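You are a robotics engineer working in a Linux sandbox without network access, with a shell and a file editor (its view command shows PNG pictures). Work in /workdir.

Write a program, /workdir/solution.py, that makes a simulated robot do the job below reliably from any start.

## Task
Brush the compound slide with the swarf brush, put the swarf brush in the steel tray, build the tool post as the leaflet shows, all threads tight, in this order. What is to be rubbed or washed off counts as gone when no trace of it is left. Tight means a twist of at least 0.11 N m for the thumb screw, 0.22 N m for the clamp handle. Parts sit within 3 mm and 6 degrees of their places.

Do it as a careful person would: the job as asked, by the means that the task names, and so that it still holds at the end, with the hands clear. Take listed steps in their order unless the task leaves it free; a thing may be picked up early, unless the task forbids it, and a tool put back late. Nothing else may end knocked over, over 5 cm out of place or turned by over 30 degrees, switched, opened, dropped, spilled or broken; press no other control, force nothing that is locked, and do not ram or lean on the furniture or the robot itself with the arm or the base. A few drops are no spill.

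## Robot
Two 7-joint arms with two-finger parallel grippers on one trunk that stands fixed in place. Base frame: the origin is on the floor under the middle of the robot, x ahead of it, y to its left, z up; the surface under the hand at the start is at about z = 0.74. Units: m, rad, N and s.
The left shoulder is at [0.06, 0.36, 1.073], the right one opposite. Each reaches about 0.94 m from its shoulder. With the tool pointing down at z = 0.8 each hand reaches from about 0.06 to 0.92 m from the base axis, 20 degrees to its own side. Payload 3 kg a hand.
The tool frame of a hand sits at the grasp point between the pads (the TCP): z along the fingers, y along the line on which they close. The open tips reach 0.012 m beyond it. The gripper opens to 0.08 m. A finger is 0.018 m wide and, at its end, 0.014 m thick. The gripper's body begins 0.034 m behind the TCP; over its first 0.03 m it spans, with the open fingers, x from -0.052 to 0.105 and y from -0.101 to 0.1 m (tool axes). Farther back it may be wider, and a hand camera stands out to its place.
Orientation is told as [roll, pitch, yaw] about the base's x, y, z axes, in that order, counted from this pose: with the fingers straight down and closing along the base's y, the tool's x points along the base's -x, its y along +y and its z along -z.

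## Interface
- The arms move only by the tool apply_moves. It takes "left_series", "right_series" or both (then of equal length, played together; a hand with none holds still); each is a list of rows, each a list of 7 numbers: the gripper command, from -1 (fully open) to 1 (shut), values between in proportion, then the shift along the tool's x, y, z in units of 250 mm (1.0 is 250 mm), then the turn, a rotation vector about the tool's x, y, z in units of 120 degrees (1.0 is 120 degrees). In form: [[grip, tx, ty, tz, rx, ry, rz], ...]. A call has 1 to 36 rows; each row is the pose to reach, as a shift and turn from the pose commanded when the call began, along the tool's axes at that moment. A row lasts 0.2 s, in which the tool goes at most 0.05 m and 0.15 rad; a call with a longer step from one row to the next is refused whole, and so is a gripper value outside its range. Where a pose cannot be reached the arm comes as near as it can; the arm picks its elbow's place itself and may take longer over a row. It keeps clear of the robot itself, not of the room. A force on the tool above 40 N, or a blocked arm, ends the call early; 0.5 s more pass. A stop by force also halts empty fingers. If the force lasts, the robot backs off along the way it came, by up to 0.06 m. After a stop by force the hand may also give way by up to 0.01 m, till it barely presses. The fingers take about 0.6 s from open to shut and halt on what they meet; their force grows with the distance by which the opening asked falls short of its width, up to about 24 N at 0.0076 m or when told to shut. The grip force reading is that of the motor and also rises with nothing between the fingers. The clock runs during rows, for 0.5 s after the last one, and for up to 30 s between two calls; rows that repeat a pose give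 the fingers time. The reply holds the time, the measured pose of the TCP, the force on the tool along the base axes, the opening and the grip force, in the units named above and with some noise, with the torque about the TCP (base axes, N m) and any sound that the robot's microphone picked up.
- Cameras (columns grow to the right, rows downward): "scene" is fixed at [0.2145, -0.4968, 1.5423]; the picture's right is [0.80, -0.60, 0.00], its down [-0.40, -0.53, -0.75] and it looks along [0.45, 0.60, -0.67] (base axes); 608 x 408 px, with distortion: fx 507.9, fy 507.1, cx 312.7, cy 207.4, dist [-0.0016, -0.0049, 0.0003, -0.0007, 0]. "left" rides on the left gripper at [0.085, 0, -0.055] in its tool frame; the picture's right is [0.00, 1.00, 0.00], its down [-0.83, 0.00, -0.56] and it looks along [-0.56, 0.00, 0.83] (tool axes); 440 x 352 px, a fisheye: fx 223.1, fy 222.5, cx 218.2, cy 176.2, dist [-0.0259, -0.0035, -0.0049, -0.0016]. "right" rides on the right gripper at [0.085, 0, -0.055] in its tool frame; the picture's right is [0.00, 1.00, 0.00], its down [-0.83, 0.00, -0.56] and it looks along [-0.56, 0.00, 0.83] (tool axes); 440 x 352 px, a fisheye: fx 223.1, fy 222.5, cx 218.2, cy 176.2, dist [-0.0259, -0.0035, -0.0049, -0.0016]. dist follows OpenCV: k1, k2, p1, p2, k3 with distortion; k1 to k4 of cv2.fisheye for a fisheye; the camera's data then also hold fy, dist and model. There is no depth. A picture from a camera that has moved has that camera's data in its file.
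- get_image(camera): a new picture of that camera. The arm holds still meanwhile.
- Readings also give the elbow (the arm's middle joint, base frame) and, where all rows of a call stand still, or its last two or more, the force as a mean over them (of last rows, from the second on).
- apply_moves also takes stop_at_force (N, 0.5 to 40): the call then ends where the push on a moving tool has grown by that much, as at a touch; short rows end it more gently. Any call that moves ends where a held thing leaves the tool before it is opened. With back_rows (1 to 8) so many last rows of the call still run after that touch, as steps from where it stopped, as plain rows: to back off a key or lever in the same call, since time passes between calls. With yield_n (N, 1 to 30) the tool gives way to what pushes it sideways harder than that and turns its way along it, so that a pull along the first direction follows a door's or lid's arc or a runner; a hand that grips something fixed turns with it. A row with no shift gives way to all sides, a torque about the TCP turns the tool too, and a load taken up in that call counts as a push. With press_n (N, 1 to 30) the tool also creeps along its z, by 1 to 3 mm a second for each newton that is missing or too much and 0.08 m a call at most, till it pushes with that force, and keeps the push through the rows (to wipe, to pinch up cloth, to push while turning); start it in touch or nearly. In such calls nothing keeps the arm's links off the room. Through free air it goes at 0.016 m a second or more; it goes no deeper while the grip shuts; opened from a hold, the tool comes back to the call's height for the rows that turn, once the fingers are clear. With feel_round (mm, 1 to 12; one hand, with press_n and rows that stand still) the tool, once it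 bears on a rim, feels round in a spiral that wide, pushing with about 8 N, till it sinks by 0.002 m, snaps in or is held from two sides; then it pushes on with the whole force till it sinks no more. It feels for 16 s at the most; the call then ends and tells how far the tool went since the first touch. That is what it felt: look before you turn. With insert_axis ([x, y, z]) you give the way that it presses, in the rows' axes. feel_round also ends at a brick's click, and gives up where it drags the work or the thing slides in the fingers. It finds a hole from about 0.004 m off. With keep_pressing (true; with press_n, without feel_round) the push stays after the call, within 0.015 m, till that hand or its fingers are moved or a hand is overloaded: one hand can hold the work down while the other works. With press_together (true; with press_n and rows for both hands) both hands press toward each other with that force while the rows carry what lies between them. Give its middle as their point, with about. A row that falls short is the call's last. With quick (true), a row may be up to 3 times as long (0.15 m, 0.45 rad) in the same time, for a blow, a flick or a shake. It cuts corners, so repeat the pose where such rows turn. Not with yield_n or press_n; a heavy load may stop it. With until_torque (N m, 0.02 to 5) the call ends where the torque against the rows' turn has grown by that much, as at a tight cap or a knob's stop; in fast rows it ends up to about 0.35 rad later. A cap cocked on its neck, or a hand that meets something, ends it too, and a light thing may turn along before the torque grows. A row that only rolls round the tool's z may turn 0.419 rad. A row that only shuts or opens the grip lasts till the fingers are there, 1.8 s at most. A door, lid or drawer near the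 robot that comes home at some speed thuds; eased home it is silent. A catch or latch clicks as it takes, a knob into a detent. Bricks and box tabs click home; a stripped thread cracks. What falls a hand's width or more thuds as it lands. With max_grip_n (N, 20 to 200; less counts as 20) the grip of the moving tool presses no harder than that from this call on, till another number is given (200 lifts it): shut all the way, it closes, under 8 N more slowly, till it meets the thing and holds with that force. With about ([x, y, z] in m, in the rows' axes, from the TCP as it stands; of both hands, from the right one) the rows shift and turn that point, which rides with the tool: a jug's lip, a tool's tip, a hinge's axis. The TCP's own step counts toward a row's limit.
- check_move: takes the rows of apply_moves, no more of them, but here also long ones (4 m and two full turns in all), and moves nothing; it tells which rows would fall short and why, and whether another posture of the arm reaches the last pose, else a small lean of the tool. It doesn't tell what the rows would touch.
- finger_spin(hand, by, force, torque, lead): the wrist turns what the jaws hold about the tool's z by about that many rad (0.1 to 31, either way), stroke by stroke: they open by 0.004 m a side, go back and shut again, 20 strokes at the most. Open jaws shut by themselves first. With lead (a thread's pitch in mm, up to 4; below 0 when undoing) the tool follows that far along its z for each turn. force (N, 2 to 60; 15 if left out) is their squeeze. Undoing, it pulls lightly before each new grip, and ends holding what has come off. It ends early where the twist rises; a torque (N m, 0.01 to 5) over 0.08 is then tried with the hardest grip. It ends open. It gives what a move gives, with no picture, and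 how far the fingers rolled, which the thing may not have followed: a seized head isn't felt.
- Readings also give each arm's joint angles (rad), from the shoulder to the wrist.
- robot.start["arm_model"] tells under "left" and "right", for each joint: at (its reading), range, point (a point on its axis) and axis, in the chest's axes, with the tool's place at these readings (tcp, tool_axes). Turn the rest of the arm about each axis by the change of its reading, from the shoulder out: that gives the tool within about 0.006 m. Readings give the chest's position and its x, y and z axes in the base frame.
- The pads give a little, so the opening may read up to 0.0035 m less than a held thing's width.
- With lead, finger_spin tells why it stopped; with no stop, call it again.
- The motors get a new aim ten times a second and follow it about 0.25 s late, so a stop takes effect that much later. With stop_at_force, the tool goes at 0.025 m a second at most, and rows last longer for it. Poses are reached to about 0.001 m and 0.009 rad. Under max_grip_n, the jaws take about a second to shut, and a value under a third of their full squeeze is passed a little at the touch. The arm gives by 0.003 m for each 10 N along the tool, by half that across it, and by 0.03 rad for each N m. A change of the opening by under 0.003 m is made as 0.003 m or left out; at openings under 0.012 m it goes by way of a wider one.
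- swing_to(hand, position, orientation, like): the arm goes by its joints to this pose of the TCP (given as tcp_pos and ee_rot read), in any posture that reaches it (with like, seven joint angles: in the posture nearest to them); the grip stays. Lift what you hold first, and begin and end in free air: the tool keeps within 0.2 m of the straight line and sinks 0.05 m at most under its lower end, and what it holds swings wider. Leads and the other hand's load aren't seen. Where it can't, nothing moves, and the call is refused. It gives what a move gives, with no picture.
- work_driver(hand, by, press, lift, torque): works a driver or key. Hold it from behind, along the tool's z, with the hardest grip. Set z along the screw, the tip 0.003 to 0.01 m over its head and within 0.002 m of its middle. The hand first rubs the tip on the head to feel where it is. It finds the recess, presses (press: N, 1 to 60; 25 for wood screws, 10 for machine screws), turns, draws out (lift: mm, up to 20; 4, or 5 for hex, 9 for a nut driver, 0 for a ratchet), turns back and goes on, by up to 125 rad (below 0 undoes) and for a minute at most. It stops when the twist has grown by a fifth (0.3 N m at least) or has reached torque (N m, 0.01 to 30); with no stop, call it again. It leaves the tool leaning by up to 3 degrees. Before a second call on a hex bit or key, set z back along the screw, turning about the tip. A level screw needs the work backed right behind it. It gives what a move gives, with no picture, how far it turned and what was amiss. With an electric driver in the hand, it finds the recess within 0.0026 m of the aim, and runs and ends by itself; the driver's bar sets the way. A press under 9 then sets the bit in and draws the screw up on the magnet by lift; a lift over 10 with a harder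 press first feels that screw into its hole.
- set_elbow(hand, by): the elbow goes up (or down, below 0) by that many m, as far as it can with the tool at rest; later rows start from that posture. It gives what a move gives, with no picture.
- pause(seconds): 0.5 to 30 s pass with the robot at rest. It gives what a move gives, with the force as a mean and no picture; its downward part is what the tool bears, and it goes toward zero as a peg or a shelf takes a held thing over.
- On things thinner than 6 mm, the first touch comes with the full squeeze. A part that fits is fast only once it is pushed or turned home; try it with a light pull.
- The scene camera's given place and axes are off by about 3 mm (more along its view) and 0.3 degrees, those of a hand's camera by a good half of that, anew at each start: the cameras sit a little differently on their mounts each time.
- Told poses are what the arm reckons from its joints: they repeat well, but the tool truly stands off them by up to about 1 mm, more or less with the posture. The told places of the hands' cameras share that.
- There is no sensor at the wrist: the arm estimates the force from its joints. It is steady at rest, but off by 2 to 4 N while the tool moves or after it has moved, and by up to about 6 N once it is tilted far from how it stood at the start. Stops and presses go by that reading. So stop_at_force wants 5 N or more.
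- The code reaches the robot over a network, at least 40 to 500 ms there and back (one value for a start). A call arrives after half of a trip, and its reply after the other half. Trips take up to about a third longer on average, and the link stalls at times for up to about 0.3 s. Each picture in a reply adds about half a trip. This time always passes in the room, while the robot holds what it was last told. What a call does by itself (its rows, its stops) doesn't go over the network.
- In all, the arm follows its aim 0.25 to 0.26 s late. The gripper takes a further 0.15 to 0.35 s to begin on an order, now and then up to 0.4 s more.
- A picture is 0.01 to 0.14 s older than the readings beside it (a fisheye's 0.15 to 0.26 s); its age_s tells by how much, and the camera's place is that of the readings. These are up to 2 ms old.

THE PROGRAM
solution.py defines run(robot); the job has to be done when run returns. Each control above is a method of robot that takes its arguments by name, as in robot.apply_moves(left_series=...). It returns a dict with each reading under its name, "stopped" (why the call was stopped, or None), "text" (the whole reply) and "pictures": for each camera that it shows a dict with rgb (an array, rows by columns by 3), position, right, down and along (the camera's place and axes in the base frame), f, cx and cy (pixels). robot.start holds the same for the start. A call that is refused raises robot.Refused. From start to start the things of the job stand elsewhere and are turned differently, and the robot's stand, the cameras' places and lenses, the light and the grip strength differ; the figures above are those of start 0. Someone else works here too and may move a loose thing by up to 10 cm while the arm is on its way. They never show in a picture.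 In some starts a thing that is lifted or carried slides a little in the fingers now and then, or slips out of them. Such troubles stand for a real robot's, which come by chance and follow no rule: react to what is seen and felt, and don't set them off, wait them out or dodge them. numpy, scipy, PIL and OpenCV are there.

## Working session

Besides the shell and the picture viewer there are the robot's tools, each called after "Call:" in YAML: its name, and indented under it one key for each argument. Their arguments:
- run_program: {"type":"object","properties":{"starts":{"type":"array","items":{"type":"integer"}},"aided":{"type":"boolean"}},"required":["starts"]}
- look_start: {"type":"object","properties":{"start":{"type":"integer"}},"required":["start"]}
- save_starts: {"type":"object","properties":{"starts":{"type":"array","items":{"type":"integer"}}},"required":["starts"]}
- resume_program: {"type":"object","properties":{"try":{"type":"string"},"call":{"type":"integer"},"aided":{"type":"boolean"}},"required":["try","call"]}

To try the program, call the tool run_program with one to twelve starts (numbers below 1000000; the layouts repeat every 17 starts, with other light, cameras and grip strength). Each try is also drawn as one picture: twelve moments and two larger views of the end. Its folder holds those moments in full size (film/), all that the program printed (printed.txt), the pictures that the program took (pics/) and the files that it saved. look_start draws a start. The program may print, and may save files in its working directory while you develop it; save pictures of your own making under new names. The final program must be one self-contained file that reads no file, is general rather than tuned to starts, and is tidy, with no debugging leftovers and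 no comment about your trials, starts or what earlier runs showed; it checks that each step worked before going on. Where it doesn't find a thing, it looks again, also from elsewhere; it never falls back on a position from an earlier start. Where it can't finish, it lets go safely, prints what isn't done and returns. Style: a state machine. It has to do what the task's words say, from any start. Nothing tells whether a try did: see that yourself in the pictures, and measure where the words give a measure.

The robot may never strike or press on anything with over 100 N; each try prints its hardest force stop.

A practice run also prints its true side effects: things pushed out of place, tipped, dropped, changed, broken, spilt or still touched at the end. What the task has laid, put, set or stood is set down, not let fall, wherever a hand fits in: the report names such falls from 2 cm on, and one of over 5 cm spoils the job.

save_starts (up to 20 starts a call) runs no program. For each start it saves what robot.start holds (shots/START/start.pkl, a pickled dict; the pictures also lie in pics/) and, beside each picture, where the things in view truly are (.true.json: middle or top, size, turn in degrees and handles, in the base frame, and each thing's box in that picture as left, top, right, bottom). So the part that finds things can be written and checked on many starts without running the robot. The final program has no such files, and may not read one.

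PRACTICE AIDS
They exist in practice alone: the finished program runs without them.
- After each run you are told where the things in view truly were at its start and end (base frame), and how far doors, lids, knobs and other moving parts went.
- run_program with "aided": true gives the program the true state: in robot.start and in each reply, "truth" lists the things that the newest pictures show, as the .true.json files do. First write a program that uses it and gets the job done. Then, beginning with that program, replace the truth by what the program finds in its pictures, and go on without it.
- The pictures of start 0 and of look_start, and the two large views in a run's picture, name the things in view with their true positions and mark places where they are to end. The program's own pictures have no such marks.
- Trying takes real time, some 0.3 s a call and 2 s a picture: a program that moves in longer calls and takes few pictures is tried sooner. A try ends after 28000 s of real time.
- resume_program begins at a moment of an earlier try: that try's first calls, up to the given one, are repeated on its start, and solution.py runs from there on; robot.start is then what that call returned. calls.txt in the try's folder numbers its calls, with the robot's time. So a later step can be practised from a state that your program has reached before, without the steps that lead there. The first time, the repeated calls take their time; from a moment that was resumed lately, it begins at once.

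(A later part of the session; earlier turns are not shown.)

```bash
cd /workdir && cat src/g_*.py src/h_*.py
```

```text
# ---------------------------------------------------------------- the arms

def pose_of(position, axes):
    pose = shift(*np.array(position) * 1000)
    pose[:3, :3] = Rotation.from_matrix(np.transpose(axes)).as_matrix()
    return pose


class Chain:
    """An arm's joints, to tell beforehand what it reaches and where its wrist will be."""

    def __init__(self, model, chest):
        self.at, (self.low, self.high) = np.array(model['at']), np.array(model['range']).T
        self.points = apply(chest, np.array(model['point']) * 1000)
        self.axes = unit(np.array(model['axis'])) @ chest[:3, :3].T
        self.tool = chest @ pose_of(model['tcp'], model['tool_axes'])

    def forward(self, joints):
        """For each row of joint angles: the tool's pose, and the points and axes of the joints."""
        turned, moved, points, axes = np.tile(np.eye(3), (len(joints), 1, 1)), 0, [], []
        for point, axis, angle in zip(self.points, self.axes, (joints - self.at).T[:, :, None, None]):
            points.append(turned @ point + moved)
            axes.append(turned @ axis)
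            cross = np.cross(np.eye(3), axis)
            turned = turned @ (np.eye(3) + np.sin(angle) * cross + (1 - np.cos(angle)) * (cross @ cross))
            moved = points[-1] - turned @ point
        poses = np.tile(np.eye(4), (len(joints), 1, 1))
        poses[:, :3, :3], poses[:, :3, 3] = turned, moved
        return poses @ self.tool, np.stack(points, 1), np.stack(axes, 1)

    def solve(self, poses):
        """Joint angles with the elbow up for each pose, and their strain: 0 at ease, infinite out of reach."""
        def bearing(vectors):
            return np.arctan2(vectors[..., 1], vectors[..., 0])

        joints = np.tile(self.at * (1, 0, 0, 0, 0, 0, 1) + (0, 0.8, 0, 1.3, 0, 1.0, 0), (len(poses), 1))
        swing = bearing(poses[:, :3, 3] - self.points[0]) - bearing(self.tool[:3, 3] - self.points[0])
        roll = bearing(poses[:, :2, 0] + poses[:, 1::-1, 1] * (-1, 1)) - bearing(self.tool[:3, 0])
        joints[:, 0] += swing * self.axes[0, 2]
        joints[:, 6] += (roll - swing) * self.axes[6, 2]
        for elbow_play in [0] * 6 + [0.4] * 8:
            reached, points, axes = self.forward(joints)
            turning = np.cross(reached[:, :3, :3], poses[:, :3, :3], axis=1).sum(2) / 2
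            error, play = np.c_[(poses - reached)[:, :3, 3] / 300, turning], np.array([1, 1, elbow_play, 1, 1, 1, 1])
            slopes = np.dstack([np.cross(axes, reached[:, None, :3, 3] - points) / 300, axes]) * play[:, None]
            stiffness = slopes @ np.swapaxes(slopes, 1, 2) + 3e-4 * np.eye(7)
            step = np.linalg.solve(stiffness, slopes @ error[..., None])[..., 0] * play
            joints += step / np.maximum(np.abs(step).max(1, keepdims=True) / 0.5, 1)
            joints[:, 3] = np.maximum(joints[:, 3], 0.58)
        middle = (self.low[6] + self.high[6]) / 2
        joints[:, 6] = (joints[:, 6] - middle + np.pi) % (2 * np.pi) + middle - np.pi
        room = np.minimum(joints - self.low, self.high - joints).min(1)
        strain = np.maximum(0.6 - room, 0) * 1.5 + np.maximum(0.95 - joints[:, 3], 0) * 5
        return joints, np.where((norm(error) < 0.002) & (room > 0.15), strain, np.inf)

    def wrist_points(self, joints):
        """Points round the underside of the wrist and the forearm."""
        _, points, axes = self.forward(joints)
        elbow, wrist, flange = points[:, 3], points[:, 4], points[:, 6]
        behind = flange + axes[:, 6] * dot(wrist - flange, axes[:, 6])[:, None]
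        middles = np.stack([behind, wrist, 0.75 * wrist + 0.25 * elbow, (wrist + elbow) / 2], 1)
        shell = np.vstack([-UP] + [circle(1, 0.55) * np.sin(slope) - UP * np.cos(slope) for slope in (0.6, 1.1)])
        return (middles[:, :, None] + 62 * shell).reshape(len(joints), -1, 3)


def between(start, end, stride, swing):
    """Poses after start up to end, at most so many mm and radians apart."""
    step = step_between(start, end)
    count = int(max(norm(step[:3]) / stride, norm(step[3:]) / swing)) + 1
    return [nudged(start, step * (i + 1) / count) for i in range(count)]


class Arm:
    """One arm with its readings, its camera and the thing that it holds."""

    def __init__(self, robot, side):
        self.robot, self.side, start = robot, side, robot.start
        self.chain = Chain(start['arm_model'][side], pose_of(start['chest position'], start['chest axes']))
        self.lens = Lens(start['pictures'][side])
        self.offset, self.pads = np.eye(4), np.zeros(3)
        self.load = self.hold = self.width = None
        self.read(start)
        self.asked = self.opening

    def read(self, reply):
        position, angles, self.joints, self.force, self.torque, opening = (
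            np.array(reply[f'{self.side}_{name}'])
            for name in ('tcp_pos', 'ee_rot', 'joint angles', 'force', 'wrist_torque', 'opening'))
        self.told = pose_of(position, (Rotation.from_euler('xyz', angles).as_matrix() * (-1, 1, -1)).T)
        self.opening, self.stopped, self.text = float(opening) * 1000, reply['stopped'], reply['text']
        if self.load:
            self.load.pose = self.pose @ self.hold

    @property
    def pose(self):
        """Where the fingers truly are."""
        return self.told @ self.offset

    def view(self, picture=None):
        picture = picture or self.robot.get_image(camera=self.side)['pictures'][self.side]
        return View(picture, self.lens, Thing(hand_kind(self.opening), self.pose))

    def play(self, poses, **options):
        """Go through the poses, one to a row; tell whether nothing stopped the arm."""
        poses = list(poses)
        while poses:
            rows = []
            while poses and len(rows) < 36:
                step = step_between(np.eye(4), inv(self.told) @ poses[0] @ inv(self.offset))
                if rows and norm(step[3:]) > 2.9:
                    break
                rows.append([1 - 2 * self.asked / WIDE_OPEN, *step[:3] / 250, *step[3:] / np.radians(120)])
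                poses.pop(0)
            try:
                self.read(self.robot.apply_moves(**{f'{self.side}_series': np.array(rows).tolist()}, **options))
            except self.robot.Refused as refusal:
                raise Setback(f'a move was refused: {refusal}') from refusal
            if self.stopped or 'out of reach' in self.text:
                return False
        return True

    def glide(self, *corners, stride=35, swing=0.12, **options):
        """Go straight from corner to corner and come to rest; tell whether nothing stopped the arm."""
        poses = [self.pose]
        for corner in corners:
            poses += between(poses[-1], corner, stride, swing) + [corner]
        return self.play(poses[1:] + poses[-1:], **options)

    def move(self, *corners, **options):
        if not self.glide(*corners, **options):
            raise Setback(f'the {self.side} arm was held up: {self.stopped or "out of reach"}')

    def rest(self, rows=3, **options):
        self.play([self.pose] * rows, **options)

    def set_opening(self, opening):
        self.asked = float(np.clip(opening, 0, WIDE_OPEN))
        self.rest(2)

    def points(self):
        """Points all round the hand and its load, in the tool frame."""
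        points = [BODY_POINTS, finger_points(min(self.opening, self.asked), max(self.opening, self.asked))]
        if self.load:
            points.append(apply(self.hold, self.load.kind.skin[0][thinned(len(self.load.kind.skin[0]), 200)]))
        return np.vstack(points)

    def clear_heights(self, poses, terrain):
        """The height for each pose from which on hand and load pass well over everything."""
        points = apply(poses, self.points())
        return poses[..., 2, 3] + (terrain.height(points, 12) - points[..., 2]).max(-1) + 14

    def raised(self, pose, terrain, least=0):
        """The pose raised by the least given, and further if it takes that to be clear of everything."""
        return shift(z=max(self.clear_heights(pose, terrain) - pose[2, 3], least)) @ pose

    def travel(self, goal, terrain):
        """Up, over and down to the goal, turning the way round that the joints allow."""
        (joints,), _ = self.chain.solve(goal[None])
        shares = np.linspace(0, 1, 61)[:, None]
        path = self.chain.forward(self.joints + shares * (joints - self.joints))[0]
        path[:, :3, 3] = self.pose[:3, 3] + shares * (goal - self.pose)[:3, 3]
        path[0], path[-1] = self.pose, goal
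        path[:, 2, 3] = np.maximum(path[:, 2, 3], self.clear_heights(path, terrain).max())
        steps = np.array([step_between(*pair) for pair in zip(path, path[1:])])
        rows = np.r_[0, np.maximum(norm(steps[:, :3]) / 40, norm(steps[:, 3:]) / 0.13).cumsum()]
        marks = np.interp(np.linspace(0, rows[-1], int(rows[-1]) + 2)[1:], rows, np.arange(61)).clip(0, 59.999)
        over = [nudged(path[int(mark)], steps[int(mark)] * (mark % 1)) for mark in marks]
        up, down = between(self.pose, path[0], 25, 0.12), between(path[-1], goal, 30, 0.12)
        if not self.play(up + up[-1:] + over + over[-1:] + down + [goal] * 2):
            raise Setback(f'the {self.side} arm was held up: {self.stopped or "out of reach"}')


# ---------------------------------------------------------------- choosing grasps and ways

@dataclass
class Pinch:
    """Two opposite faces to hold a thing by, along the y of this pose; half is their size along x and z."""
    pose: np.ndarray
    width: float
    half: tuple
    cost: float = 0.0


TOOL_PINCHES = [Pinch(shift(x), 12, (7, 6)) for x in (-44, 0, 43)]
PINCHES = {
    BRUSH: [Pinch(shift(-14), 24, (12, 4.5))],
    PIN: [Pinch(shift(), 8, (0, 10)), Pinch(turn('x', 90), 21, (3, 3), 3)],
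    SLEEVE: [Pinch(shift(), 20, (0, 20)), Pinch(turn('x', 90), 42, (9, 9), 3)],
    TURRET: [Pinch(shift(z=14), 58, (28, 7))],
    RED_TOOL: TOOL_PINCHES,
    BLUE_TOOL: TOOL_PINCHES,
    SCREW: [Pinch(shift(), 18, (0, 5.5)), Pinch(shift(z=-19), 7.5, (0, 12), 3),
            Pinch(shift(z=-15) @ turn('y', -80.2) @ turn('z', 90), 44, (3, 3), 4)],
    WASHER: [Pinch(shift(), 26, (1, 2))],
    COLLAR: [Pinch(shift(), 24, (0, 7)), Pinch(turn('x', 90), 14, (9, 9), 3)],
    HANDLE: [Pinch(turn('z', angle), 27, (0, 17), abs(angle) / 150) for angle in (0, 35, -35, 65, -65, 90)],
}
SLANTS = (5, 12, 20, 30, 37, 45, 52, 60, 75, 90, 105, 120, 135, 150, 165)
SPINS = np.array([turn('z', -angle) for angle in range(0, 360, 15)])


@dataclass
class Grasps:
    """Poses of the hand in a thing's frame, the widths that it meets there, and how poor each hold is."""
    poses: np.ndarray
    widths: np.ndarray
    costs: np.ndarray


def pinch_grasps(kind, pinch):
    along = pinch.pose[2, 2] > 0.5
    slants = [0] + [side * slant for slant in SLANTS for side in (-1, 1) if slant <= 90 or kind is SCREW and along]
    rolls = (0,) if kind.repeat <= 180 and along else (0, 180)
    aims = np.array([turn('y', 180 - slant) @ turn('z', roll) for slant in slants for roll in rolls])
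    anchors = np.array([shift(z=z) for z in ticks(pinch.half[1], 9)])
    depths = np.array([shift(z=-depth) for depth in (0, 3, 5.5, 7.5, 9, 10.5, 12)])
    poses = (anchors[:, None, None] @ aims[:, None] @ depths).reshape(-1, 4, 4)
    patch = np.array([(x, 0, z) for x in ticks(pinch.half[0], 1.5) for z in ticks(pinch.half[1], 0.5)])
    on_pad = apply(inv(poses), patch)[..., ::2] - PAD_MIDDLE
    touching = (np.abs(on_pad) < PAD_HALF - 0.8).all(2)[..., None]
    middle = (on_pad * touching).sum(1) / (touching.sum(1) + 1e-9)
    extent = np.sqrt(12 * ((on_pad - middle[:, None]) ** 2 * touching).sum((1, 2)) / (touching.sum((1, 2)) + 1e-9))
    costs = pinch.cost + 3 * np.maximum(1 - extent / 10, 0) + 0.5 * (norm(middle) / 8) ** 2
    least = 1.9 if kind is WASHER else 2.9
    poses, costs = pinch.pose @ poses[extent > least], costs[extent > least]
    points = apply(inv(poses), kind.skin[0][thinned(len(kind.skin[0]), 300)])
    points = np.concatenate([points, points + 14 * UP], 1)
    clear = np.min([shape.distance(points).min(1) for shape in hand_kind(pinch.width + 5).shapes], 0) > 1
    return poses[clear], np.full(clear.sum(), float(pinch.width)), costs[clear]


@cache
def grasps_of(kind):
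    return Grasps(*map(np.concatenate, zip(*(pinch_grasps(kind, pinch) for pinch in PINCHES[kind]))))


def symmetries(kind):
    """The turns that leave a thing as it is."""
    spins = SPINS[::int(kind.repeat // 15) or 1]
    return np.concatenate([spins, spins @ turn('x', 180)]) if kind in REVERSIBLE else spins


@dataclass(eq=False)
class Place:
    """Poses in another thing's frame, all as good as each other, where a thing is or may go.

    The hand has to fit in at the shifts in reaches as well. The thing comes down shifted aside, and may catch at
    the heights in catches. Where it is threaded, the hand should be able to turn on through the following poses.
    """
    anchor: Thing
    poses: np.ndarray
    catches: tuple = ()
    reaches: tuple = ()
    aside: tuple = (0, 0, 0)
    threaded: bool = False
    cost: float = 0.0


def room_for(points, terrain, margins, gaps):
    """For each set of points: the widest margin within which all tops stay the matching gap below them."""
    room, left = np.zeros(len(points)), np.arange(len(points))
    for margin, gap in zip(margins, gaps):
        left = left[(points[left, :, 2] - terrain.height(points[left], margin)).min(1) > gap]
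        room[left] = margin
    return room


def appraise(hands, widths, terrain, arms):
    """For poses of the hand: their cost for each arm, the fingers' room, and the angle of each arm's last joint."""
    tilt, sideways = angle_between(hands[:, :3, 2], -UP), np.degrees(np.arcsin(np.abs(hands[:, 2, 1]).clip(0, 1)))
    cost = np.where((tilt < 68) & (sideways < 32), (tilt / 45) ** 2 + (sideways / 18) ** 2, np.inf)
    room = np.zeros(len(hands))
    for width in np.unique(widths):
        some = np.flatnonzero(np.isfinite(cost) & (widths == width))
        points = apply(hands[some], finger_points(width, width + 5))
        room[some] = room_for(points, terrain, (1, 2, 4, 7), [-0.5] * 4)
        cost[some] += np.interp(room[some], (1, 2, 4, 7), (2.5, 1, 0.3, 0), left=np.inf)
        cost[some] += np.interp((points[..., 2] - terrain.height(points, 1)).min(1), (0, 1, 3), (1.5, 0.5, 0))
    for some in np.array_split(np.flatnonzero(np.isfinite(cost)), len(hands) // 3000 + 1):
        clear = room_for(apply(hands[some], BODY_POINTS), terrain, (2, 7), (2, 6))
        cost[some] += np.interp(clear, (2, 7), (1.5, 0), left=np.inf)
    some = np.flatnonzero(np.isfinite(cost))
    costs, rolls = np.full((len(arms), len(hands)), np.inf), np.zeros((len(arms), len(hands)))
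    for i, arm in enumerate(arms if len(some) else []):
        joints, strain = arm.chain.solve(hands[some])
        clear = room_for(arm.chain.wrist_points(joints), terrain, [12], [5]) > 0
        costs[i, some], rolls[i, some] = np.where(clear, cost[some] + strain, np.inf), joints[:, 6]
    return costs, room, rolls


class Table:
    """The cost of having the hand at a place, by arm, grasp and pose of the place.

    With a skew the hand is turned off by that angle about the vertical, and closing it turns the thing after it.
    """

    def __init__(self, place, grasps, terrain, arms, skew=0):
        self.hands = place.anchor.pose @ place.poses @ grasps.poses[:, None]
        self.hands[..., :3, :3] = turn('z', skew)[:3, :3] @ self.hands[..., :3, :3]
        shape = self.hands.shape[:2]
        widths, self.costs = np.repeat(grasps.widths + abs(skew) / 2, shape[1]), 0
        for reach in dict.fromkeys((*place.reaches, place.aside, (0, 0, 0))):
            hands = shift(*place.anchor.pose[:3, :3] @ reach) @ self.hands
            costs, room, rolls = appraise(hands.reshape(-1, 4, 4), widths, terrain, arms)
            self.costs = np.maximum(self.costs, costs.reshape(-1, *shape) + abs(skew) / 8)
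        self.openings = np.minimum(widths + 4 + room * 1.3, WIDE_OPEN).reshape(shape)
        self.rolls, self.runs = rolls.reshape(-1, *shape), np.zeros(self.costs.shape, int)
        if place.threaded:
            self.weigh_runs()

    def weigh_runs(self):
        """Count how many poses on the hand can turn from each, and favour the long runs."""
        going, worst = np.isfinite(self.costs), self.costs
        for ahead in range(1, 13):
            later, jump = np.roll(self.costs, -ahead, 2), np.roll(self.rolls, -ahead, 2) - np.roll(self.rolls, 1 - ahead, 2)
            going = going & (later < self.costs + 1.6) & (np.abs(jump) < 1)
            self.runs, worst = self.runs + going, np.where(going, np.maximum(worst, later), worst)
        self.costs = np.where(self.runs > 1, worst + 12 / (self.runs + 1), np.inf)


def cheapest(costs):
    index = np.unravel_index(np.argmin(costs), costs.shape)
    return costs[index], index


@dataclass
class Pick:
    """The arm, the pose and the opening to come with; the thing's pose in the hand and its width afterwards."""
    arm: Arm
    hand: np.ndarray
    opening: float
    hold: np.ndarray
    width: float


@dataclass
class Drop:
    """The place and its pose to put a thing at, the opening to let go with, and the angle it may be turned by."""
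    place: Place
    local: np.ndarray
    opening: float
    run: float

    @property
    def pose(self):
        return self.place.anchor.pose @ self.local


class Route:
    """The ways for a thing to its goal, directly or by setting it down at stops and taking it anew."""
    HOP, GOOD_ENOUGH = 3.0, 4.0

    def __init__(self, kind, goal, stops, terrain, arms, doubt):
        self.goal, self.stops, self.terrain, self.arms = goal, stops, terrain, arms
        self.grasps = grasps_of(kind)
        self.flaws = self.grasps.costs + doubt(len(arms), len(self.grasps.costs))
        self.arrival = self.table(goal).costs.min(2)

    def table(self, place):
        return Table(place, self.grasps, self.terrain, self.arms)

    @cached_property
    def onward(self):
        """For each stop: its costs by arm and grasp, and the cost of going on from there."""
        tables = {stop: self.table(stop).costs.min(2) for stop in self.stops}
        ahead, onward = self.arrival, {}
        for _ in range(3):
            onward = {stop: (self.flaws + costs + ahead).min() + self.HOP + stop.cost for stop, costs in tables.items()}
            ahead = np.min([ahead] + [costs + onward[stop] for stop, costs in tables.items()], 0)
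        return ahead, onward

    def pick(self, thing):
        """The best way to take the thing."""
        offers = []
        for skew in (0, 15, -15, 30, -30) if thing.kind.repeat == 0 else (0,):
            table = Table(Place(thing, symmetries(thing.kind)), self.grasps, self.terrain, self.arms, skew)
            costs = table.costs + self.flaws[..., None]
            for i, arm in enumerate(self.arms):
                costs[i] += 0.1 * np.abs(table.rolls[i] - arm.joints[6])
            cost, index = cheapest(costs + self.arrival[..., None])
            if not cost < costs.min() + self.GOOD_ENOUGH:
                cost, index = cheapest(costs + self.onward[0][..., None])
            offers.append((cost, index, table))
            if np.isfinite(cost) and costs[index] < self.GOOD_ENOUGH:
                break
        cost, (arm, grasp, variant), table = min(offers, key=lambda offer: offer[0])
        if np.isinf(cost):
            raise Setback(f'no way is found to bring the {thing.kind.name} to its place')
        trace('pick', thing.kind.name, self.arms[arm].side, 'cost', cost, 'at pick', table.costs[arm, grasp, variant], 'flaw', self.flaws[arm, grasp], 'arrival', self.arrival[arm, grasp], 'tilt', angle_between(table.hands[grasp, variant][:3, 2], -UP), 'grasp', self.grasps.poses[grasp][:3, 3], self.grasps.poses[grasp][:3, 2], self.grasps.widths[grasp], table.openings[grasp, variant])
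        return Pick(self.arms[arm], table.hands[grasp, variant], table.openings[grasp, variant],
                    inv(self.grasps.poses[grasp]), self.grasps.widths[grasp])

    def drop(self, arm):
        """Where this arm, with the hold that it has, does best to put the thing."""
        grasp = Grasps(inv(arm.hold)[None], np.array([arm.width]), np.zeros(1))

        def offer(place, onward):
            table = Table(place, grasp, self.terrain, [arm])
            cost, index = cheapest(table.costs + onward + 0.1 * np.abs(table.rolls - arm.joints[6]))
            return cost, Drop(place, place.poses[index[2]], table.openings[index[1:]], 15 * table.runs[index])

        offers = [offer(self.goal, 0)]
        if offers[0][0] > self.GOOD_ENOUGH + 2:
            offers += [offer(stop, min(onward, 50)) for stop, onward in self.onward[1].items()]
        cost, drop = min(offers, key=lambda offer: offer[0])
        if np.isinf(cost):
            raise Setback(f'no place is found to put the {arm.load.kind.name}')
        trace('drop', 'goal' if drop.place is self.goal else 'stop', cost, drop.pose[:3, 3], 'tilt', angle_between((drop.pose @ inv(arm.hold))[:3, 2], -UP), 'run', drop.run)
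        return drop
```

```bash
cd /workdir && cat src/i_*.py src/j_*.py
```

```text
# ---------------------------------------------------------------- what is known of the bench

TIERS = ([TRAY, SLIDE, BRUSH, RED_TOOL, BLUE_TOOL], [TURRET], [HANDLE], [SLEEVE, WASHER, COLLAR, PIN] + [SCREW] * 4)
BRUSH_SLOPE, BRUSH_DIP = 32, 8
LANES, STROKE = (-89, -64, -39), 33


@dataclass(eq=False)
class Seat:
    """Where a part belongs, in the frame of the thing that carries it, and how tight it is to be turned there."""
    kind: Kind
    carrier: Kind
    pose: np.ndarray
    catches: tuple = ()
    aside: float = 0.0
    short: float = 0.0
    twist: float = 0.0


SEATS = [
    Seat(PIN, SLIDE, shift(*PIN_HOLE, -2), (12.5,)),
    Seat(SLEEVE, SLIDE, shift(z=20.5), (70.5,)),
    Seat(TURRET, SLIDE, shift(z=21), (70.5, 41, 8.5)),
    Seat(RED_TOOL, TURRET, shift(-22.5, 0, -4) @ turn('z', 90), aside=-18),
    Seat(BLUE_TOOL, TURRET, shift(22.5, 0, -4) @ turn('z', -90), aside=18),
    *(Seat(SCREW, TURRET, shift(*at, 37.7), (14,), short=5, twist=0.11) for at in SCREW_HOLES),
    Seat(WASHER, SLIDE, shift(z=44), (25.5,), short=3),
    Seat(COLLAR, SLIDE, shift(z=53), (24.5,)),
    Seat(HANDLE, SLIDE, shift(z=78), (6.5,), short=4, twist=0.22),
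]


class Bench:
    """The board, the leaflet and the loose things; fitted holds the parts that sit in their seats."""

    def __init__(self, board, leaflet):
        self.board, self.leaflet = board, leaflet
        self.things, self.fitted = [], {}

    def the(self, kind):
        thing = next((thing for thing in self.things if thing.kind is kind), None)
        if thing is None:
            raise Setback(f'the {kind.name} is not found')
        return thing

    def spare(self, kind):
        return [thing for thing in self.things if thing.kind is kind and thing not in self.fitted.values()]

    def scene(self, *without):
        fixed = [self.board, Thing(TABLE, self.board.pose), self.leaflet]
        return fixed + [thing for thing in self.things if thing not in without]

    def terrain(self, *without):
        return Terrain(self.board.place, self.scene(*without))

    def seat_pose(self, seat):
        return self.the(seat.carrier).pose @ seat.pose

    def group(self, carrier):
        """A thing with all the parts that are fitted to it."""
        parts = [part for seat, part in self.fitted.items() if seat.carrier is carrier.kind]
        return [carrier] + [thing for part in parts for thing in self.group(part)]

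    def whole(self, carrier):
        """A thing and the parts that are fitted to it, as one."""
        group = self.group(carrier)
        if len(group) == 1:
            return Thing(carrier.kind, carrier.pose)
        shapes = [shape.moved(inv(carrier.pose)) for thing in group for shape in thing.shapes()]
        return Thing(Kind(carrier.kind.name, shapes, 4), carrier.pose)

    def move(self, carrier, pose):
        change = pose @ inv(carrier.pose)
        for thing in self.group(carrier):
            thing.pose = change @ thing.pose

    def goal(self, seat):
        """The place for a part to be let down to, which for a threaded one is where the thread begins."""
        turns = SPINS if seat.twist else symmetries(seat.kind)
        poses = shift(z=seat.short) @ seat.pose @ turns
        return Place(self.the(seat.carrier), poses, seat.catches, aside=(seat.aside, 0, 0), threaded=seat.kind is HANDLE)

    def sweep(self, terrain):
        """The place of the brush at the first corner of its strokes, in each heading that keeps it off all else."""
        slide, corners = self.the(SLIDE), [(x - LANES[0], y, 0) for x in LANES for y in (0, 2 * STROKE)]
        poses = shift(LANES[0], -STROKE, -BRUSH_DIP) @ SPINS @ turn('y', BRUSH_SLOPE) @ shift(-98)
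        points = np.concatenate([apply(slide.pose @ shift(*corner) @ poses, BRUSH.skin[0]) for corner in corners], 1)
        clear = room_for(points, terrain, [7], [-BRUSH_DIP - 7]) > 0
        square = np.abs(poses[:, 1, 0]) > 0.5
        return Place(slide, poses[clear & square], reaches=tuple(corners[1:]))

    def tray_place(self):
        return Place(self.the(TRAY), shift(z=11) @ SPINS[::12])

    def stands(self, thing):
        """The free holes and pegs for a thing."""
        others = [other.place for other in self.things if other is not thing]
        catches = {SCREW: (15,), PIN: (7.5,), WASHER: (), HANDLE: (8,)}.get(thing.kind, (8,))
        return [Place(self.board, stand @ (SPINS if thing.kind is HANDLE else symmetries(thing.kind)), catches)
                for stand in STANDS.get(thing.kind, [])
                if all(norm(point_in(self.board.pose, stand[:3, 3]) - other) > 24 for other in others)]

    def clearings(self, thing, terrain):
        """Places for a thing to rest on the barest spots of the board."""
        kind, spots = thing.kind, np.dstack([*np.mgrid[-140:141:4.0, -360:361:4.0], np.zeros((71, 181))])
        bare = np.abs(terrain.height(apply(self.board.pose, spots), 2) - self.board.place[2]) < 1
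        room = 4 * ndimage.distance_transform_edt(np.pad(bare, 1))[1:-1, 1:-1]
        places = []
        for half in (spots[..., 1] > 0, spots[..., 1] < 0):
            merit = np.where(half, np.minimum(room, 55) - 0.15 * np.maximum(spots[..., 0], 0) - 0.03 * np.abs(spots[..., 1]), -99)
            spot = spots[np.unravel_index(merit.argmax(), merit.shape)]
            for rest in kind.rests:
                poses = SPINS @ tilted(rest) if rest % 180 == 0 else np.concatenate(SPINS[:, None] @ tilted(rest) @ SPINS[::12])
                lowest = apply(poses[0], kind.creases[:, 0])[:, 2].min()
                poses = shift(*spot - lowest * UP) @ poses
                points = apply(self.board.pose @ poses, kind.skin[0])
                poses = poses[room_for(points, terrain, [7], [-1.5]) > 0]
                if len(poses) and rest != 180:
                    places.append(Place(self.board, poses, cost=1.5))
        return places

    def stops(self, thing, terrain):
        return self.stands(thing) + self.clearings(thing, terrain)


# ---------------------------------------------------------------- keeping the bench up to date from pictures

def find_bench(views):
    """The board and the leaflet, roughly, from pictures taken high above the table."""
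    face = block((-140, 140), (-360, 285), (-15, 0), 'board')
    poses = spread_over(range(600, 900, 14), range(-350, 350, 14), 755, range(-16, 17, 4))
    pose, contrast = best_rectangle(views, (1, 1, -2), face, poses)
    board = Thing(BOARD, pose)
    outlined = fit({board: LEVEL, **{view.lens: MOUNT for view in views}}, views, [], (10, 6, 3))
    trace('board', board.place, heading(board.pose), contrast, outlined)
    if contrast < 8:
        raise Setback('the board is not found')
    poses = board.pose @ spread_over(range(150, 300, 12), range(-300, 300, 12), -15, range(-20, 21, 4))
    leaflet = Thing(LEAFLET, best_rectangle(views, (0, 0, 1), LEAFLET.shapes[0], poses)[0])
    fit({leaflet: LEVEL * 2}, views, [board], (10, 6, 3))
    return Bench(board, leaflet)


def calibrate(bench, views, arms):
    """Find how the cameras sit on their mounts, from what is known to lie level, and the fingers before them."""
    slack = {thing: LEVEL for thing in [bench.board, bench.leaflet] + bench.spare(SLIDE)}
    fit({**slack, **{arm.lens: MOUNT * 1.5 for arm in arms}}, views, bench.scene(), (5, 3, 2) if bench.things else (8, 5, 3, 2))
    for arm in arms:
        offsets = []
        for view in (view for view in views if view.lens is arm.lens):
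            told = view.hand.pose @ inv(arm.offset)
            pads, hand = Thing(PADS, told), view.hand
            view.hand = Thing(Kind('hand', HOUSING), told)
            fit({pads: pivoting(pads, told, (1, 1.5, 0.7, 0.001, 0.001, 0.001))}, [view], [])
            view.hand = hand
            offsets.append(point_in(inv(told), pads.place))
        arm.pads = np.median(offsets, 0)
        trace('calibration', arm.side, step_between(np.eye(4), arm.lens.pose) * np.repeat([1, 57.3], 3), 'pads', arm.pads, np.std(offsets, 0))


def confirm(bench, thing, views):
    """Fit a thing anew near where it was; tell whether the views still show it there."""
    whole, others = bench.whole(thing), bench.group(thing)
    scene = bench.scene(*others)
    for view in views:
        view.expect(scene)
    if thing in bench.fitted.values():
        outlined = fit({whole: LEVEL * (0.1, 0.1, 1, 1, 1, 0.1)}, views, scene)
        share = coloured(whole, views)[1]
    elif thing.kind in (SLIDE, TRAY):
        outlined = fit({whole: LEVEL * (0.3, 0.3, 1, 1, 1, 0.1)}, views, scene)
        share = coloured(whole, views)[1]
    else:
        outlined, _, share = refine(whole, views, scene, bench.terrain(*others), (8, 5, 3, 2))
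    trace('confirm', thing.kind.name, outlined, share, step_between(thing.pose, whole.pose) * np.repeat([1, 57.3], 3))
    seen('confirm', views, [whole], scene)
    if outlined < 0.4 or share < 0 or outlined + 0.5 * share < 0.55:
        return False
    bench.move(thing, whole.pose)
    return True


def find_things(bench, views, arms):
    """Keep what the views bear out, and search them for all that is missing."""
    for thing in [thing for thing in bench.things if thing not in bench.fitted.values()]:
        if confirm(bench, thing, nearest_views(views, thing.place + 8 * UP, 4)):
            continue
        if len(bench.group(thing)) == 1:
            bench.things.remove(thing)
            continue
        for whole in search([bench.whole(thing).kind], views, bench.scene(*bench.group(thing))):
            bench.move(thing, whole.pose)
    for any_look, tier in [(False, tier) for tier in TIERS] + [(True, sum(TIERS, []))]:
        missing = list((Counter(tier) - Counter(thing.kind for thing in bench.things)).elements())
        if missing:
            bench.things += search(missing, views, bench.scene(), any_look)
        if SLIDE in missing and not bench.fitted:
            calibrate(bench, views, arms)
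    trace('found', len(bench.things), 'missing', [kind.name for kind in Counter(sum(TIERS, [])) - Counter(thing.kind for thing in bench.things)])


def check_hold(bench, arm, view):
    """See how the load lies between the pads now."""
    load, pads = arm.load, arm.pose @ shift(z=5)
    outlined = fit({load: pivoting(load, pads, (1.5, 0.3, 2, 0.01, 0.12, 0.01))}, [view], bench.scene(), (8, 5, 3, 2))
    trace('hold', load.kind.name, outlined, step_between(arm.hold, inv(arm.pose) @ load.pose) * np.repeat([1, 57.3], 3), 'opening', arm.opening)
    seen('hold', [view], [load], bench.scene())
    if outlined > 0.3:
        arm.hold = inv(arm.pose) @ load.pose
    load.pose = arm.pose @ arm.hold


def check_seat(bench, thing, seated, views):
    """Fit a part that has been let down; tell whether it sits at that pose."""
    scene = bench.scene(thing)
    for view in views:
        view.expect(scene)
    spreads = (0.5, 0.5, 2, 0.02, 0.02, 0.05) if thing.kind not in (RED_TOOL, BLUE_TOOL) else (3, 3, 1, 0.01, 0.02, 0.05)
    thing.pose = seated
    outlined = fit({thing: pivoting(thing, seated, spreads)}, views, scene, (8, 5, 3, 2))
    share, off = coloured(thing, views)[1], step_between(seated, thing.pose)
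    trace('seat', thing.kind.name, outlined, share, off * np.repeat([1, 57.3], 3))
    seen('seat', views, [thing], scene)
    return outlined > 0.35 and norm(off[:3]) < 2.6 and norm(off[3:]) < 0.09
```

```bash
cd /workdir && cat src/k_*.py src/l_*.py
```

```text
# ---------------------------------------------------------------- taking, placing and turning

DOWN = turn('y', 180)
SURVEY_LANES = {'left': (260, 130, 0), 'right': (-390, -260, -130)}
TOUCH, PITCH = 7, 1.5
# Where else to try when a part lands on a rim: along the line of sight, which is less sure, and across it.
PECKS = np.array(sorted(itertools.product(np.arange(-4, 5) * 0.9, np.arange(-2, 3) * 0.8), key=lambda at: np.hypot(at[0], 1.7 * at[1]))[1:31])


class Worker:
    """Works on the bench with one arm at a time, while the other one waits aside."""

    def __init__(self, robot):
        self.arms = [Arm(robot, 'left'), Arm(robot, 'right')]
        self.out, self.bench = list(self.arms), None

    def park(self, arm):
        if arm in self.out:
            terrain = self.bench.terrain(arm.load) if self.bench else Terrain(arm.pose[:3, 3], [])
            arm.travel(shift(470, 500 if arm.side == 'left' else -500, 1060) @ DOWN, terrain)
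            self.out.remove(arm)

    def use(self, arm):
        for other in self.arms:
            if other is not arm:
                self.park(other)
        self.out = [arm]

    def look_from(self, arm, pose, terrain):
        """A view from this pose, or from one higher up and nearer the shoulder where that is needed."""
        inward = unit((arm.chain.points[0] - pose[:3, 3]) * (1, 1, 0))
        poses = np.array([arm.raised(shift(*inward * way) @ pose, terrain) for way in range(0, 200, 20)])
        arm.travel(poses[np.argmin(arm.chain.solve(poses)[1] + 0.25 * np.arange(len(poses)))], terrain)
        return arm.view()

    def survey(self, aside):
        """Views of the whole bench from its near and from its far side, with their lanes shifted aside."""
        views, terrain = [], self.bench.terrain()
        for arm in sorted(self.arms, key=lambda arm: arm not in self.out):
            self.use(arm)
            arm.set_opening(WIDE_OPEN)
            lanes = SURVEY_LANES[arm.side]
            poses = [shift(-85, y + aside, 135) @ DOWN for y in lanes]
            poses += [shift(17, y + aside, 130) @ turn('y', -15) @ turn('z', 180) @ DOWN for y in lanes[::-1]]
            views += [self.look_from(arm, self.bench.board.pose @ pose, terrain) for pose in poses]
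        return views

    def look_over(self, arm, hand, terrain):
        """Two views of what is before the hand at this pose: from above and aside, and from close by."""
        side = np.sign(dot(hand[:3, 1], arm.pose[:3, 3] - hand[:3, 3]) + 1e-9)
        poses = shift(z=100) @ hand @ shift(y=70 * side), shift(z=25) @ hand @ shift(z=-BACK_OFF)
        return [self.look_from(arm, pose, terrain) for pose in poses]

    def take(self, thing, route):
        """Look at the thing closely, grip it and lift it clear; returns the arm that holds it."""
        pick, terrain = route.pick(thing), self.bench.terrain()
        arm = pick.arm
        self.use(arm)
        arm.set_opening(max(pick.opening, 40))
        if not confirm(self.bench, thing, self.look_over(arm, pick.hand, terrain)):
            raise Setback(f'the {thing.kind.name} is no longer where it was')
        pick = route.pick(thing)
        arm = pick.arm
        self.use(arm)
        self.reach(arm, pick.hand, pick.opening, self.bench.terrain())
        self.grip(arm, pick.width, thing.kind)
        aimed = point_in(inv(arm.pose) @ pick.hand, (0, 0, 0)) * (1, 0, 1)
        arm.load, arm.hold, arm.width = thing, shift(*aimed) @ pick.hold, pick.width
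        above = arm.raised(arm.pose, route.terrain, 20)
        arm.move(shift(z=12) @ arm.pose, above, stride=12)
        self.check_load(arm)
        return arm

    def reach(self, arm, hand, opening, terrain):
        """Bring the opened fingers in along their length."""
        before = hand @ shift(z=-BACK_OFF)
        arm.set_opening(opening)
        arm.travel(arm.raised(before, terrain), terrain)
        arm.move(before, stride=20)
        if not arm.glide(hand, stride=4, stop_at_force=TOUCH + 2):
            trace('reach stopped', arm.stopped, point_in(inv(arm.pose), hand[:3, 3]), arm.force)
            if norm((arm.pose - hand)[:3, 3]) > 2.5:
                raise Setback('the fingers met something on their way in')

    def grip(self, arm, width, kind):
        arm.set_opening(0)
        trace('grip', kind.name, arm.opening, 'for', width, arm.force)
        if not width - 4.5 < arm.opening < width + 2.5:
            arm.set_opening(max(width, arm.opening) + 6)
            raise Setback(f'the {kind.name} is not between the fingers as meant')

    def check_load(self, arm):
        """Make sure that the load is still held, and see how; returns the view."""
        if arm.opening < arm.width / 2:
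            raise Setback(f'the {arm.load.kind.name} has slipped from the fingers')
        view = arm.view()
        check_hold(self.bench, arm, view)
        return view

    def carry(self, arm, route):
        """Bring the load over the place where it is best put, and make sure of both; returns the drop."""
        drop = route.drop(arm)
        for _ in range(3):
            aside = drop.place.anchor.pose[:3, :3] @ drop.place.aside
            planned = shift(*aside) @ drop.pose @ inv(arm.hold)
            arm.travel(arm.raised(planned, route.terrain), route.terrain)
            view, anchor = self.check_load(arm), drop.place.anchor
            if anchor is not self.bench.board and not confirm(self.bench, anchor, [view]):
                raise Setback(f'the {anchor.kind.name} is no longer where it was')
            change = step_between(planned, shift(*aside) @ drop.pose @ inv(arm.hold))
            if norm(change[:3]) < 3 and norm(change[3:]) < 0.08:
                break
            drop = route.drop(arm)
        return drop

    def lower(self, arm, drop):
        """Let the load down until it bears at its place, feeling for the way in where it catches above that."""
        place, goal = drop.place, drop.pose @ inv(arm.hold)
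        start = shift(*place.anchor.pose[:3, :3] @ place.aside) @ goal
        free = max(place.catches, default=0) + 7
        arm.move(shift(z=max(arm.pose[2, 3] - goal[2, 3], free)) @ start)
        arm.move(shift(z=free) @ start, stride=10)
        if any(place.aside):
            arm.move(shift(z=2.5) @ start)
            arm.glide(shift(z=2.5) @ goal, stride=2, stop_at_force=TOUCH)
            trace('slid in', arm.stopped, (arm.pose - goal)[:3, 3], arm.force)
            if norm((arm.pose - goal)[:2, 3]) > 2.5:
                raise Setback(f'the {arm.load.kind.name} does not go into its slot')
        across = unit(arm.pose[:3, 1] * (1, 1, 0))
        aims = iter(PECKS @ [np.cross(across, UP), across])
        for _ in range(len(PECKS) + 3):
            height = self.sink(arm, goal)
            if height < (3.5 if place.catches else 6):
                return
            if not place.catches:
                break
            if min(abs(height - catch) for catch in place.catches) < 2.5:
                aim = goal[:3, 3] + next(aims, 0 * UP) + (height + 2.5) * UP
                arm.move(shift(z=2.5) @ arm.pose, shift(*aim - goal[:3, 3]) @ goal)
            else:
                arm.rest(press_n=14, feel_round=2, insert_axis=(-arm.told[2, :3]).tolist())
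                trace('felt', arm.stopped, (arm.pose - goal)[:3, 3], arm.force, notes(arm.text))
                if arm.pose[2, 3] - goal[2, 3] > height - 1:
                    break
        raise Setback(f'the {arm.load.kind.name} does not go down to its place')

    def sink(self, arm, goal):
        """Go slowly down until the load bears, or a little past the goal; returns the height over that."""
        arm.glide(shift(z=goal[2, 3] - arm.pose[2, 3] - 5) @ arm.pose, stride=1.5, stop_at_force=TOUCH)
        trace('sank', (arm.stopped or 'free')[:18], (arm.pose - goal)[:3, 3], arm.force, arm.opening)
        return arm.pose[2, 3] - goal[2, 3]

    def let_go(self, arm, opening):
        arm.set_opening(opening)
        arm.load = None
        arm.move(arm.pose @ shift(z=-BACK_OFF), stride=10)

    def bring(self, thing, goal, doubt):
        """Take a thing over its goal, by way of stops if need be; returns the arm that holds it and the drop."""
        for _ in range(4):
            terrain = self.bench.terrain(thing)
            route = Route(thing.kind, goal, self.bench.stops(thing, terrain), terrain, self.arms, doubt)
            arm = self.take(thing, route)
            drop = self.carry(arm, route)
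            if drop.place is goal:
                return arm, drop
            self.set_down(arm, drop)
        raise Setback(f'no hold is found to bring the {thing.kind.name} to its place')

    def set_down(self, arm, drop):
        thing = arm.load
        self.lower(arm, drop)
        self.let_go(arm, drop.opening)
        thing.pose = drop.pose

    def stroke(self, arm, middle, angle):
        """Turn what the fingers hold clockwise about the vertical through its middle, following its thread."""
        angles = np.linspace(0, angle, int(angle // (20 if arm.pose[2, 2] < -0.9999 else 8)) + 2)[1:]
        arm.play([shift(z=-PITCH * part / 360) @ twirled(arm.pose, middle, -part) for part in [*angles, angle, angle, angle]])

    def tighten(self, seat, doubt):
        """Turn a part in, stroke by stroke, until it resists firmly."""
        thing, grasps, terrain = self.bench.fitted[seat], grasps_of(seat.kind), self.bench.terrain(self.bench.fitted[seat])
        upright = (grasps.poses[:, 2, 2] < -0.78) & (grasps.widths == grasps.widths[0])
        grasps = Grasps(grasps.poses[upright], grasps.widths[upright], grasps.costs[upright])
        seated = Thing(thing.kind, shift(z=1.5) @ self.bench.seat_pose(seat))
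        table = Table(Place(seated, SPINS, threaded=True), grasps, terrain, self.arms)
        costs = table.costs + (grasps.costs + doubt(*table.costs.shape[:2]))[..., None]
        turned, last = 0, None
        while turned < 6.5 * 360:
            fitting = angle_between((seated.pose @ SPINS)[:, :3, 0], thing.pose[:3, 0]) < (8 if thing.kind.repeat else 181)
            cost, index = cheapest(np.where(fitting, costs, np.inf) + [[[2 * (arm not in self.out)]] for arm in self.arms])
            if np.isinf(cost):
                raise Setback(f'no way is found to turn the {thing.kind.name}')
            arm, hand, run = self.arms[index[0]], table.hands[index[1:]], 15 * table.runs[index]
            opening = np.roll(table.openings[index[1]], -index[2])[:table.runs[index] + 1].min()
            self.use(arm)
            if index == last and not thing.kind.repeat:
                arm.move(*[twirled(hand, seated.place, -part) for part in np.linspace(run, 0, run // 30 + 2)[1:]][-1:] if hand[2, 2] < -0.9999 else [twirled(hand, seated.place, -part) for part in range(run - 15, -1, -15)], swing=0.14)
            else:
                if last:
                    self.let_go(self.arms[last[0]], self.arms[last[0]].asked)
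                self.reach(arm, hand, opening, self.bench.terrain())
            self.grip(arm, grasps.widths[0], thing.kind)
            before = arm.torque[2]
            self.stroke(arm, seated.place, run)
            holding = arm.torque[2]
            force = arm.force
            arm.set_opening(opening)
            trace('stroke', thing.kind.name, turned, run, 'torque', before, holding, arm.torque[2], 'force', force, arm.force, arm.stopped, truth_of(arm, thing))
            thing.pose, turned, last = twirled(thing.pose, seated.place, -run), turned + run, index
        self.let_go(arm, opening)
        thing.pose = shift(z=self.bench.seat_pose(seat)[2, 3] - thing.place[2]) @ thing.pose


# ---------------------------------------------------------------- the job

class State(Enum):
    ORIENT = auto()
    SURVEY = auto()
    SECURE = auto()
    BRUSH = auto()
    STOW = auto()
    FIT = auto()
    TIGHTEN = auto()
    RECOVER = auto()
    FINISH = auto()
    DONE = auto()


class Job(Worker):
    """The state machine: each state's method does its step, checks it and names the next state."""
    TRIES = 5

    def __init__(self, robot):
        super().__init__(robot)
        self.robot = robot
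        self.brushed = self.stowed = False
        self.tight, self.secured = set(), set()
        self.setbacks, self.chance = Counter(), np.random.default_rng(0)
        self.surveys = 0

    def run(self):
        steps = {State.ORIENT: self.orient, State.SURVEY: self.take_stock, State.SECURE: self.secure,
                 State.BRUSH: self.brush, State.STOW: self.stow, State.FIT: self.fit_part,
                 State.TIGHTEN: self.tighten_part, State.RECOVER: self.recover, State.FINISH: self.finish}
        state = State.ORIENT
        while state is not State.DONE:
            try:
                enter(self, state)
                state = steps[state]()
            except Setback as setback:
                print(f'{state.name.lower()}: {setback}')
                trace('SETBACK', setback)
                self.setbacks[self.stage()] += 1
                state = State.FINISH if self.tries() >= self.TRIES else State.RECOVER
                if self.tries() > self.TRIES + 1:
                    break

    def stage(self):
        return self.brushed, self.stowed, len(self.bench.fitted) if self.bench else 0, len(self.tight)

    def tries(self):
        return self.setbacks[self.stage()]

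    def doubt(self, *shape):
        """Chance costs, so that what has failed is not tried in just the same way again."""
        return self.chance.uniform(0, min(self.tries(), 2), shape)

    def open_seat(self):
        """The first seat whose part is missing or loose."""
        return next((seat for seat in SEATS if seat not in self.bench.fitted or seat.twist and seat not in self.tight), None)

    def leaning(self):
        """The screws that lie against an edge, off which they may slip and roll away."""
        tilts = {screw: angle_between(screw.pose[:3, 2], UP) for screw in self.bench.spare(SCREW)}
        return [screw for screw, tilt in tilts.items()
                if screw not in self.secured and min(abs(tilt - rest) for rest in SCREW.rests) > 5]

    def due(self):
        seat = self.open_seat()
        if self.leaning():
            return State.SECURE
        if not self.brushed:
            return State.BRUSH
        if not self.stowed:
            return State.STOW
        if seat:
            return State.TIGHTEN if seat in self.bench.fitted else State.FIT
        return State.FINISH

    def orient(self):
        if self.tries():
            for arm in self.arms:
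                self.park(arm)
        self.bench = find_bench([arm.view(None if self.tries() else self.robot.start['pictures'][arm.side]) for arm in self.arms])
        return State.SURVEY

    def take_stock(self):
        views = self.survey((0, 45, -45)[self.surveys % 3])
        if not self.surveys:
            calibrate(self.bench, views, self.arms)
        for view in views:
            view.expect(self.bench.scene()[:3])
        find_things(self.bench, views, self.arms)
        for arm in self.arms:
            arm.offset = shift(*arm.pads)
        self.surveys += 1
        return self.due()

    def secure(self):
        screw = self.leaning()[0]
        self.secured.add(screw)
        holes = self.bench.stands(screw)
        if holes:
            self.set_down(*self.bring(screw, holes[0], self.doubt))
        return self.due()

    def brush(self):
        brush, slide = self.bench.the(BRUSH), self.bench.the(SLIDE)
        arm, drop = self.bring(brush, self.bench.sweep(self.bench.terrain(brush)), self.doubt)
        corners = [(x - LANES[0], y) for x in LANES for y in (0, 2 * STROKE) * 5 + (0,)]
        arm.move(*[slide.pose @ shift(*corner) @ drop.local @ inv(arm.hold) for corner in corners], stride=16)
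        arm.move(shift(z=40) @ arm.pose)
        self.check_load(arm)
        self.brushed = True
        return self.due()

    def stow(self):
        brush, goal = self.bench.the(BRUSH), self.bench.tray_place()
        arm = next((arm for arm in self.arms if arm.load is brush), None)
        if arm:
            terrain = self.bench.terrain(brush)
            drop = self.carry(arm, Route(BRUSH, goal, self.bench.stops(brush, terrain), terrain, self.arms, self.doubt))
        else:
            arm, drop = self.bring(brush, goal, self.doubt)
        self.set_down(arm, drop)
        if not confirm(self.bench, brush, [self.look_from(arm, shift(z=70) @ arm.pose, self.bench.terrain())]):
            raise Setback('the swarf brush is not seen where it was put')
        self.stowed = drop.place is goal
        return self.due()

    def fit_part(self):
        seat = self.open_seat()
        part = (self.bench.spare(seat.kind) or [None])[0]
        if not part:
            raise Setback(f'no {seat.kind.name} is found')
        arm, drop = self.bring(part, self.bench.goal(seat), self.doubt)
        self.lower(arm, drop)
        if drop.run:
            self.stroke(arm, drop.pose[:3, 3], drop.run)
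        seated = shift(z=0 if seat.twist else -seat.short) @ twirled(drop.pose, drop.pose[:3, 3], -drop.run)
        self.let_go(arm, drop.opening)
        if not check_seat(self.bench, part, seated, [self.look_from(arm, arm.pose, self.bench.terrain())]):
            raise Setback(f'the {part.kind.name} does not sit in its place')
        self.bench.fitted[seat] = part
        return self.due()

    def tighten_part(self):
        seat = self.open_seat()
        self.tighten(seat, self.doubt)
        self.tight.add(seat)
        return self.due()

    def recover(self):
        for arm in self.out:
            if arm.load and arm.opening > arm.width / 2:
                thing, terrain = arm.load, self.bench.terrain(arm.load)
                arm.move(arm.raised(arm.pose, terrain, 10), stride=10)
                stops = self.bench.stops(thing, terrain)
                self.set_down(arm, self.carry(arm, Route(thing.kind, stops[0], stops[1:], terrain, self.arms, self.doubt)))
            else:
                arm.load = None
                arm.glide(arm.pose @ shift(z=-BACK_OFF), stride=10)
        return State.SURVEY if self.bench else State.ORIENT

    def finish(self):
        for arm in self.arms:
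            self.park(arm)
        return State.DONE


def run(robot):
    Job(robot).run()
```

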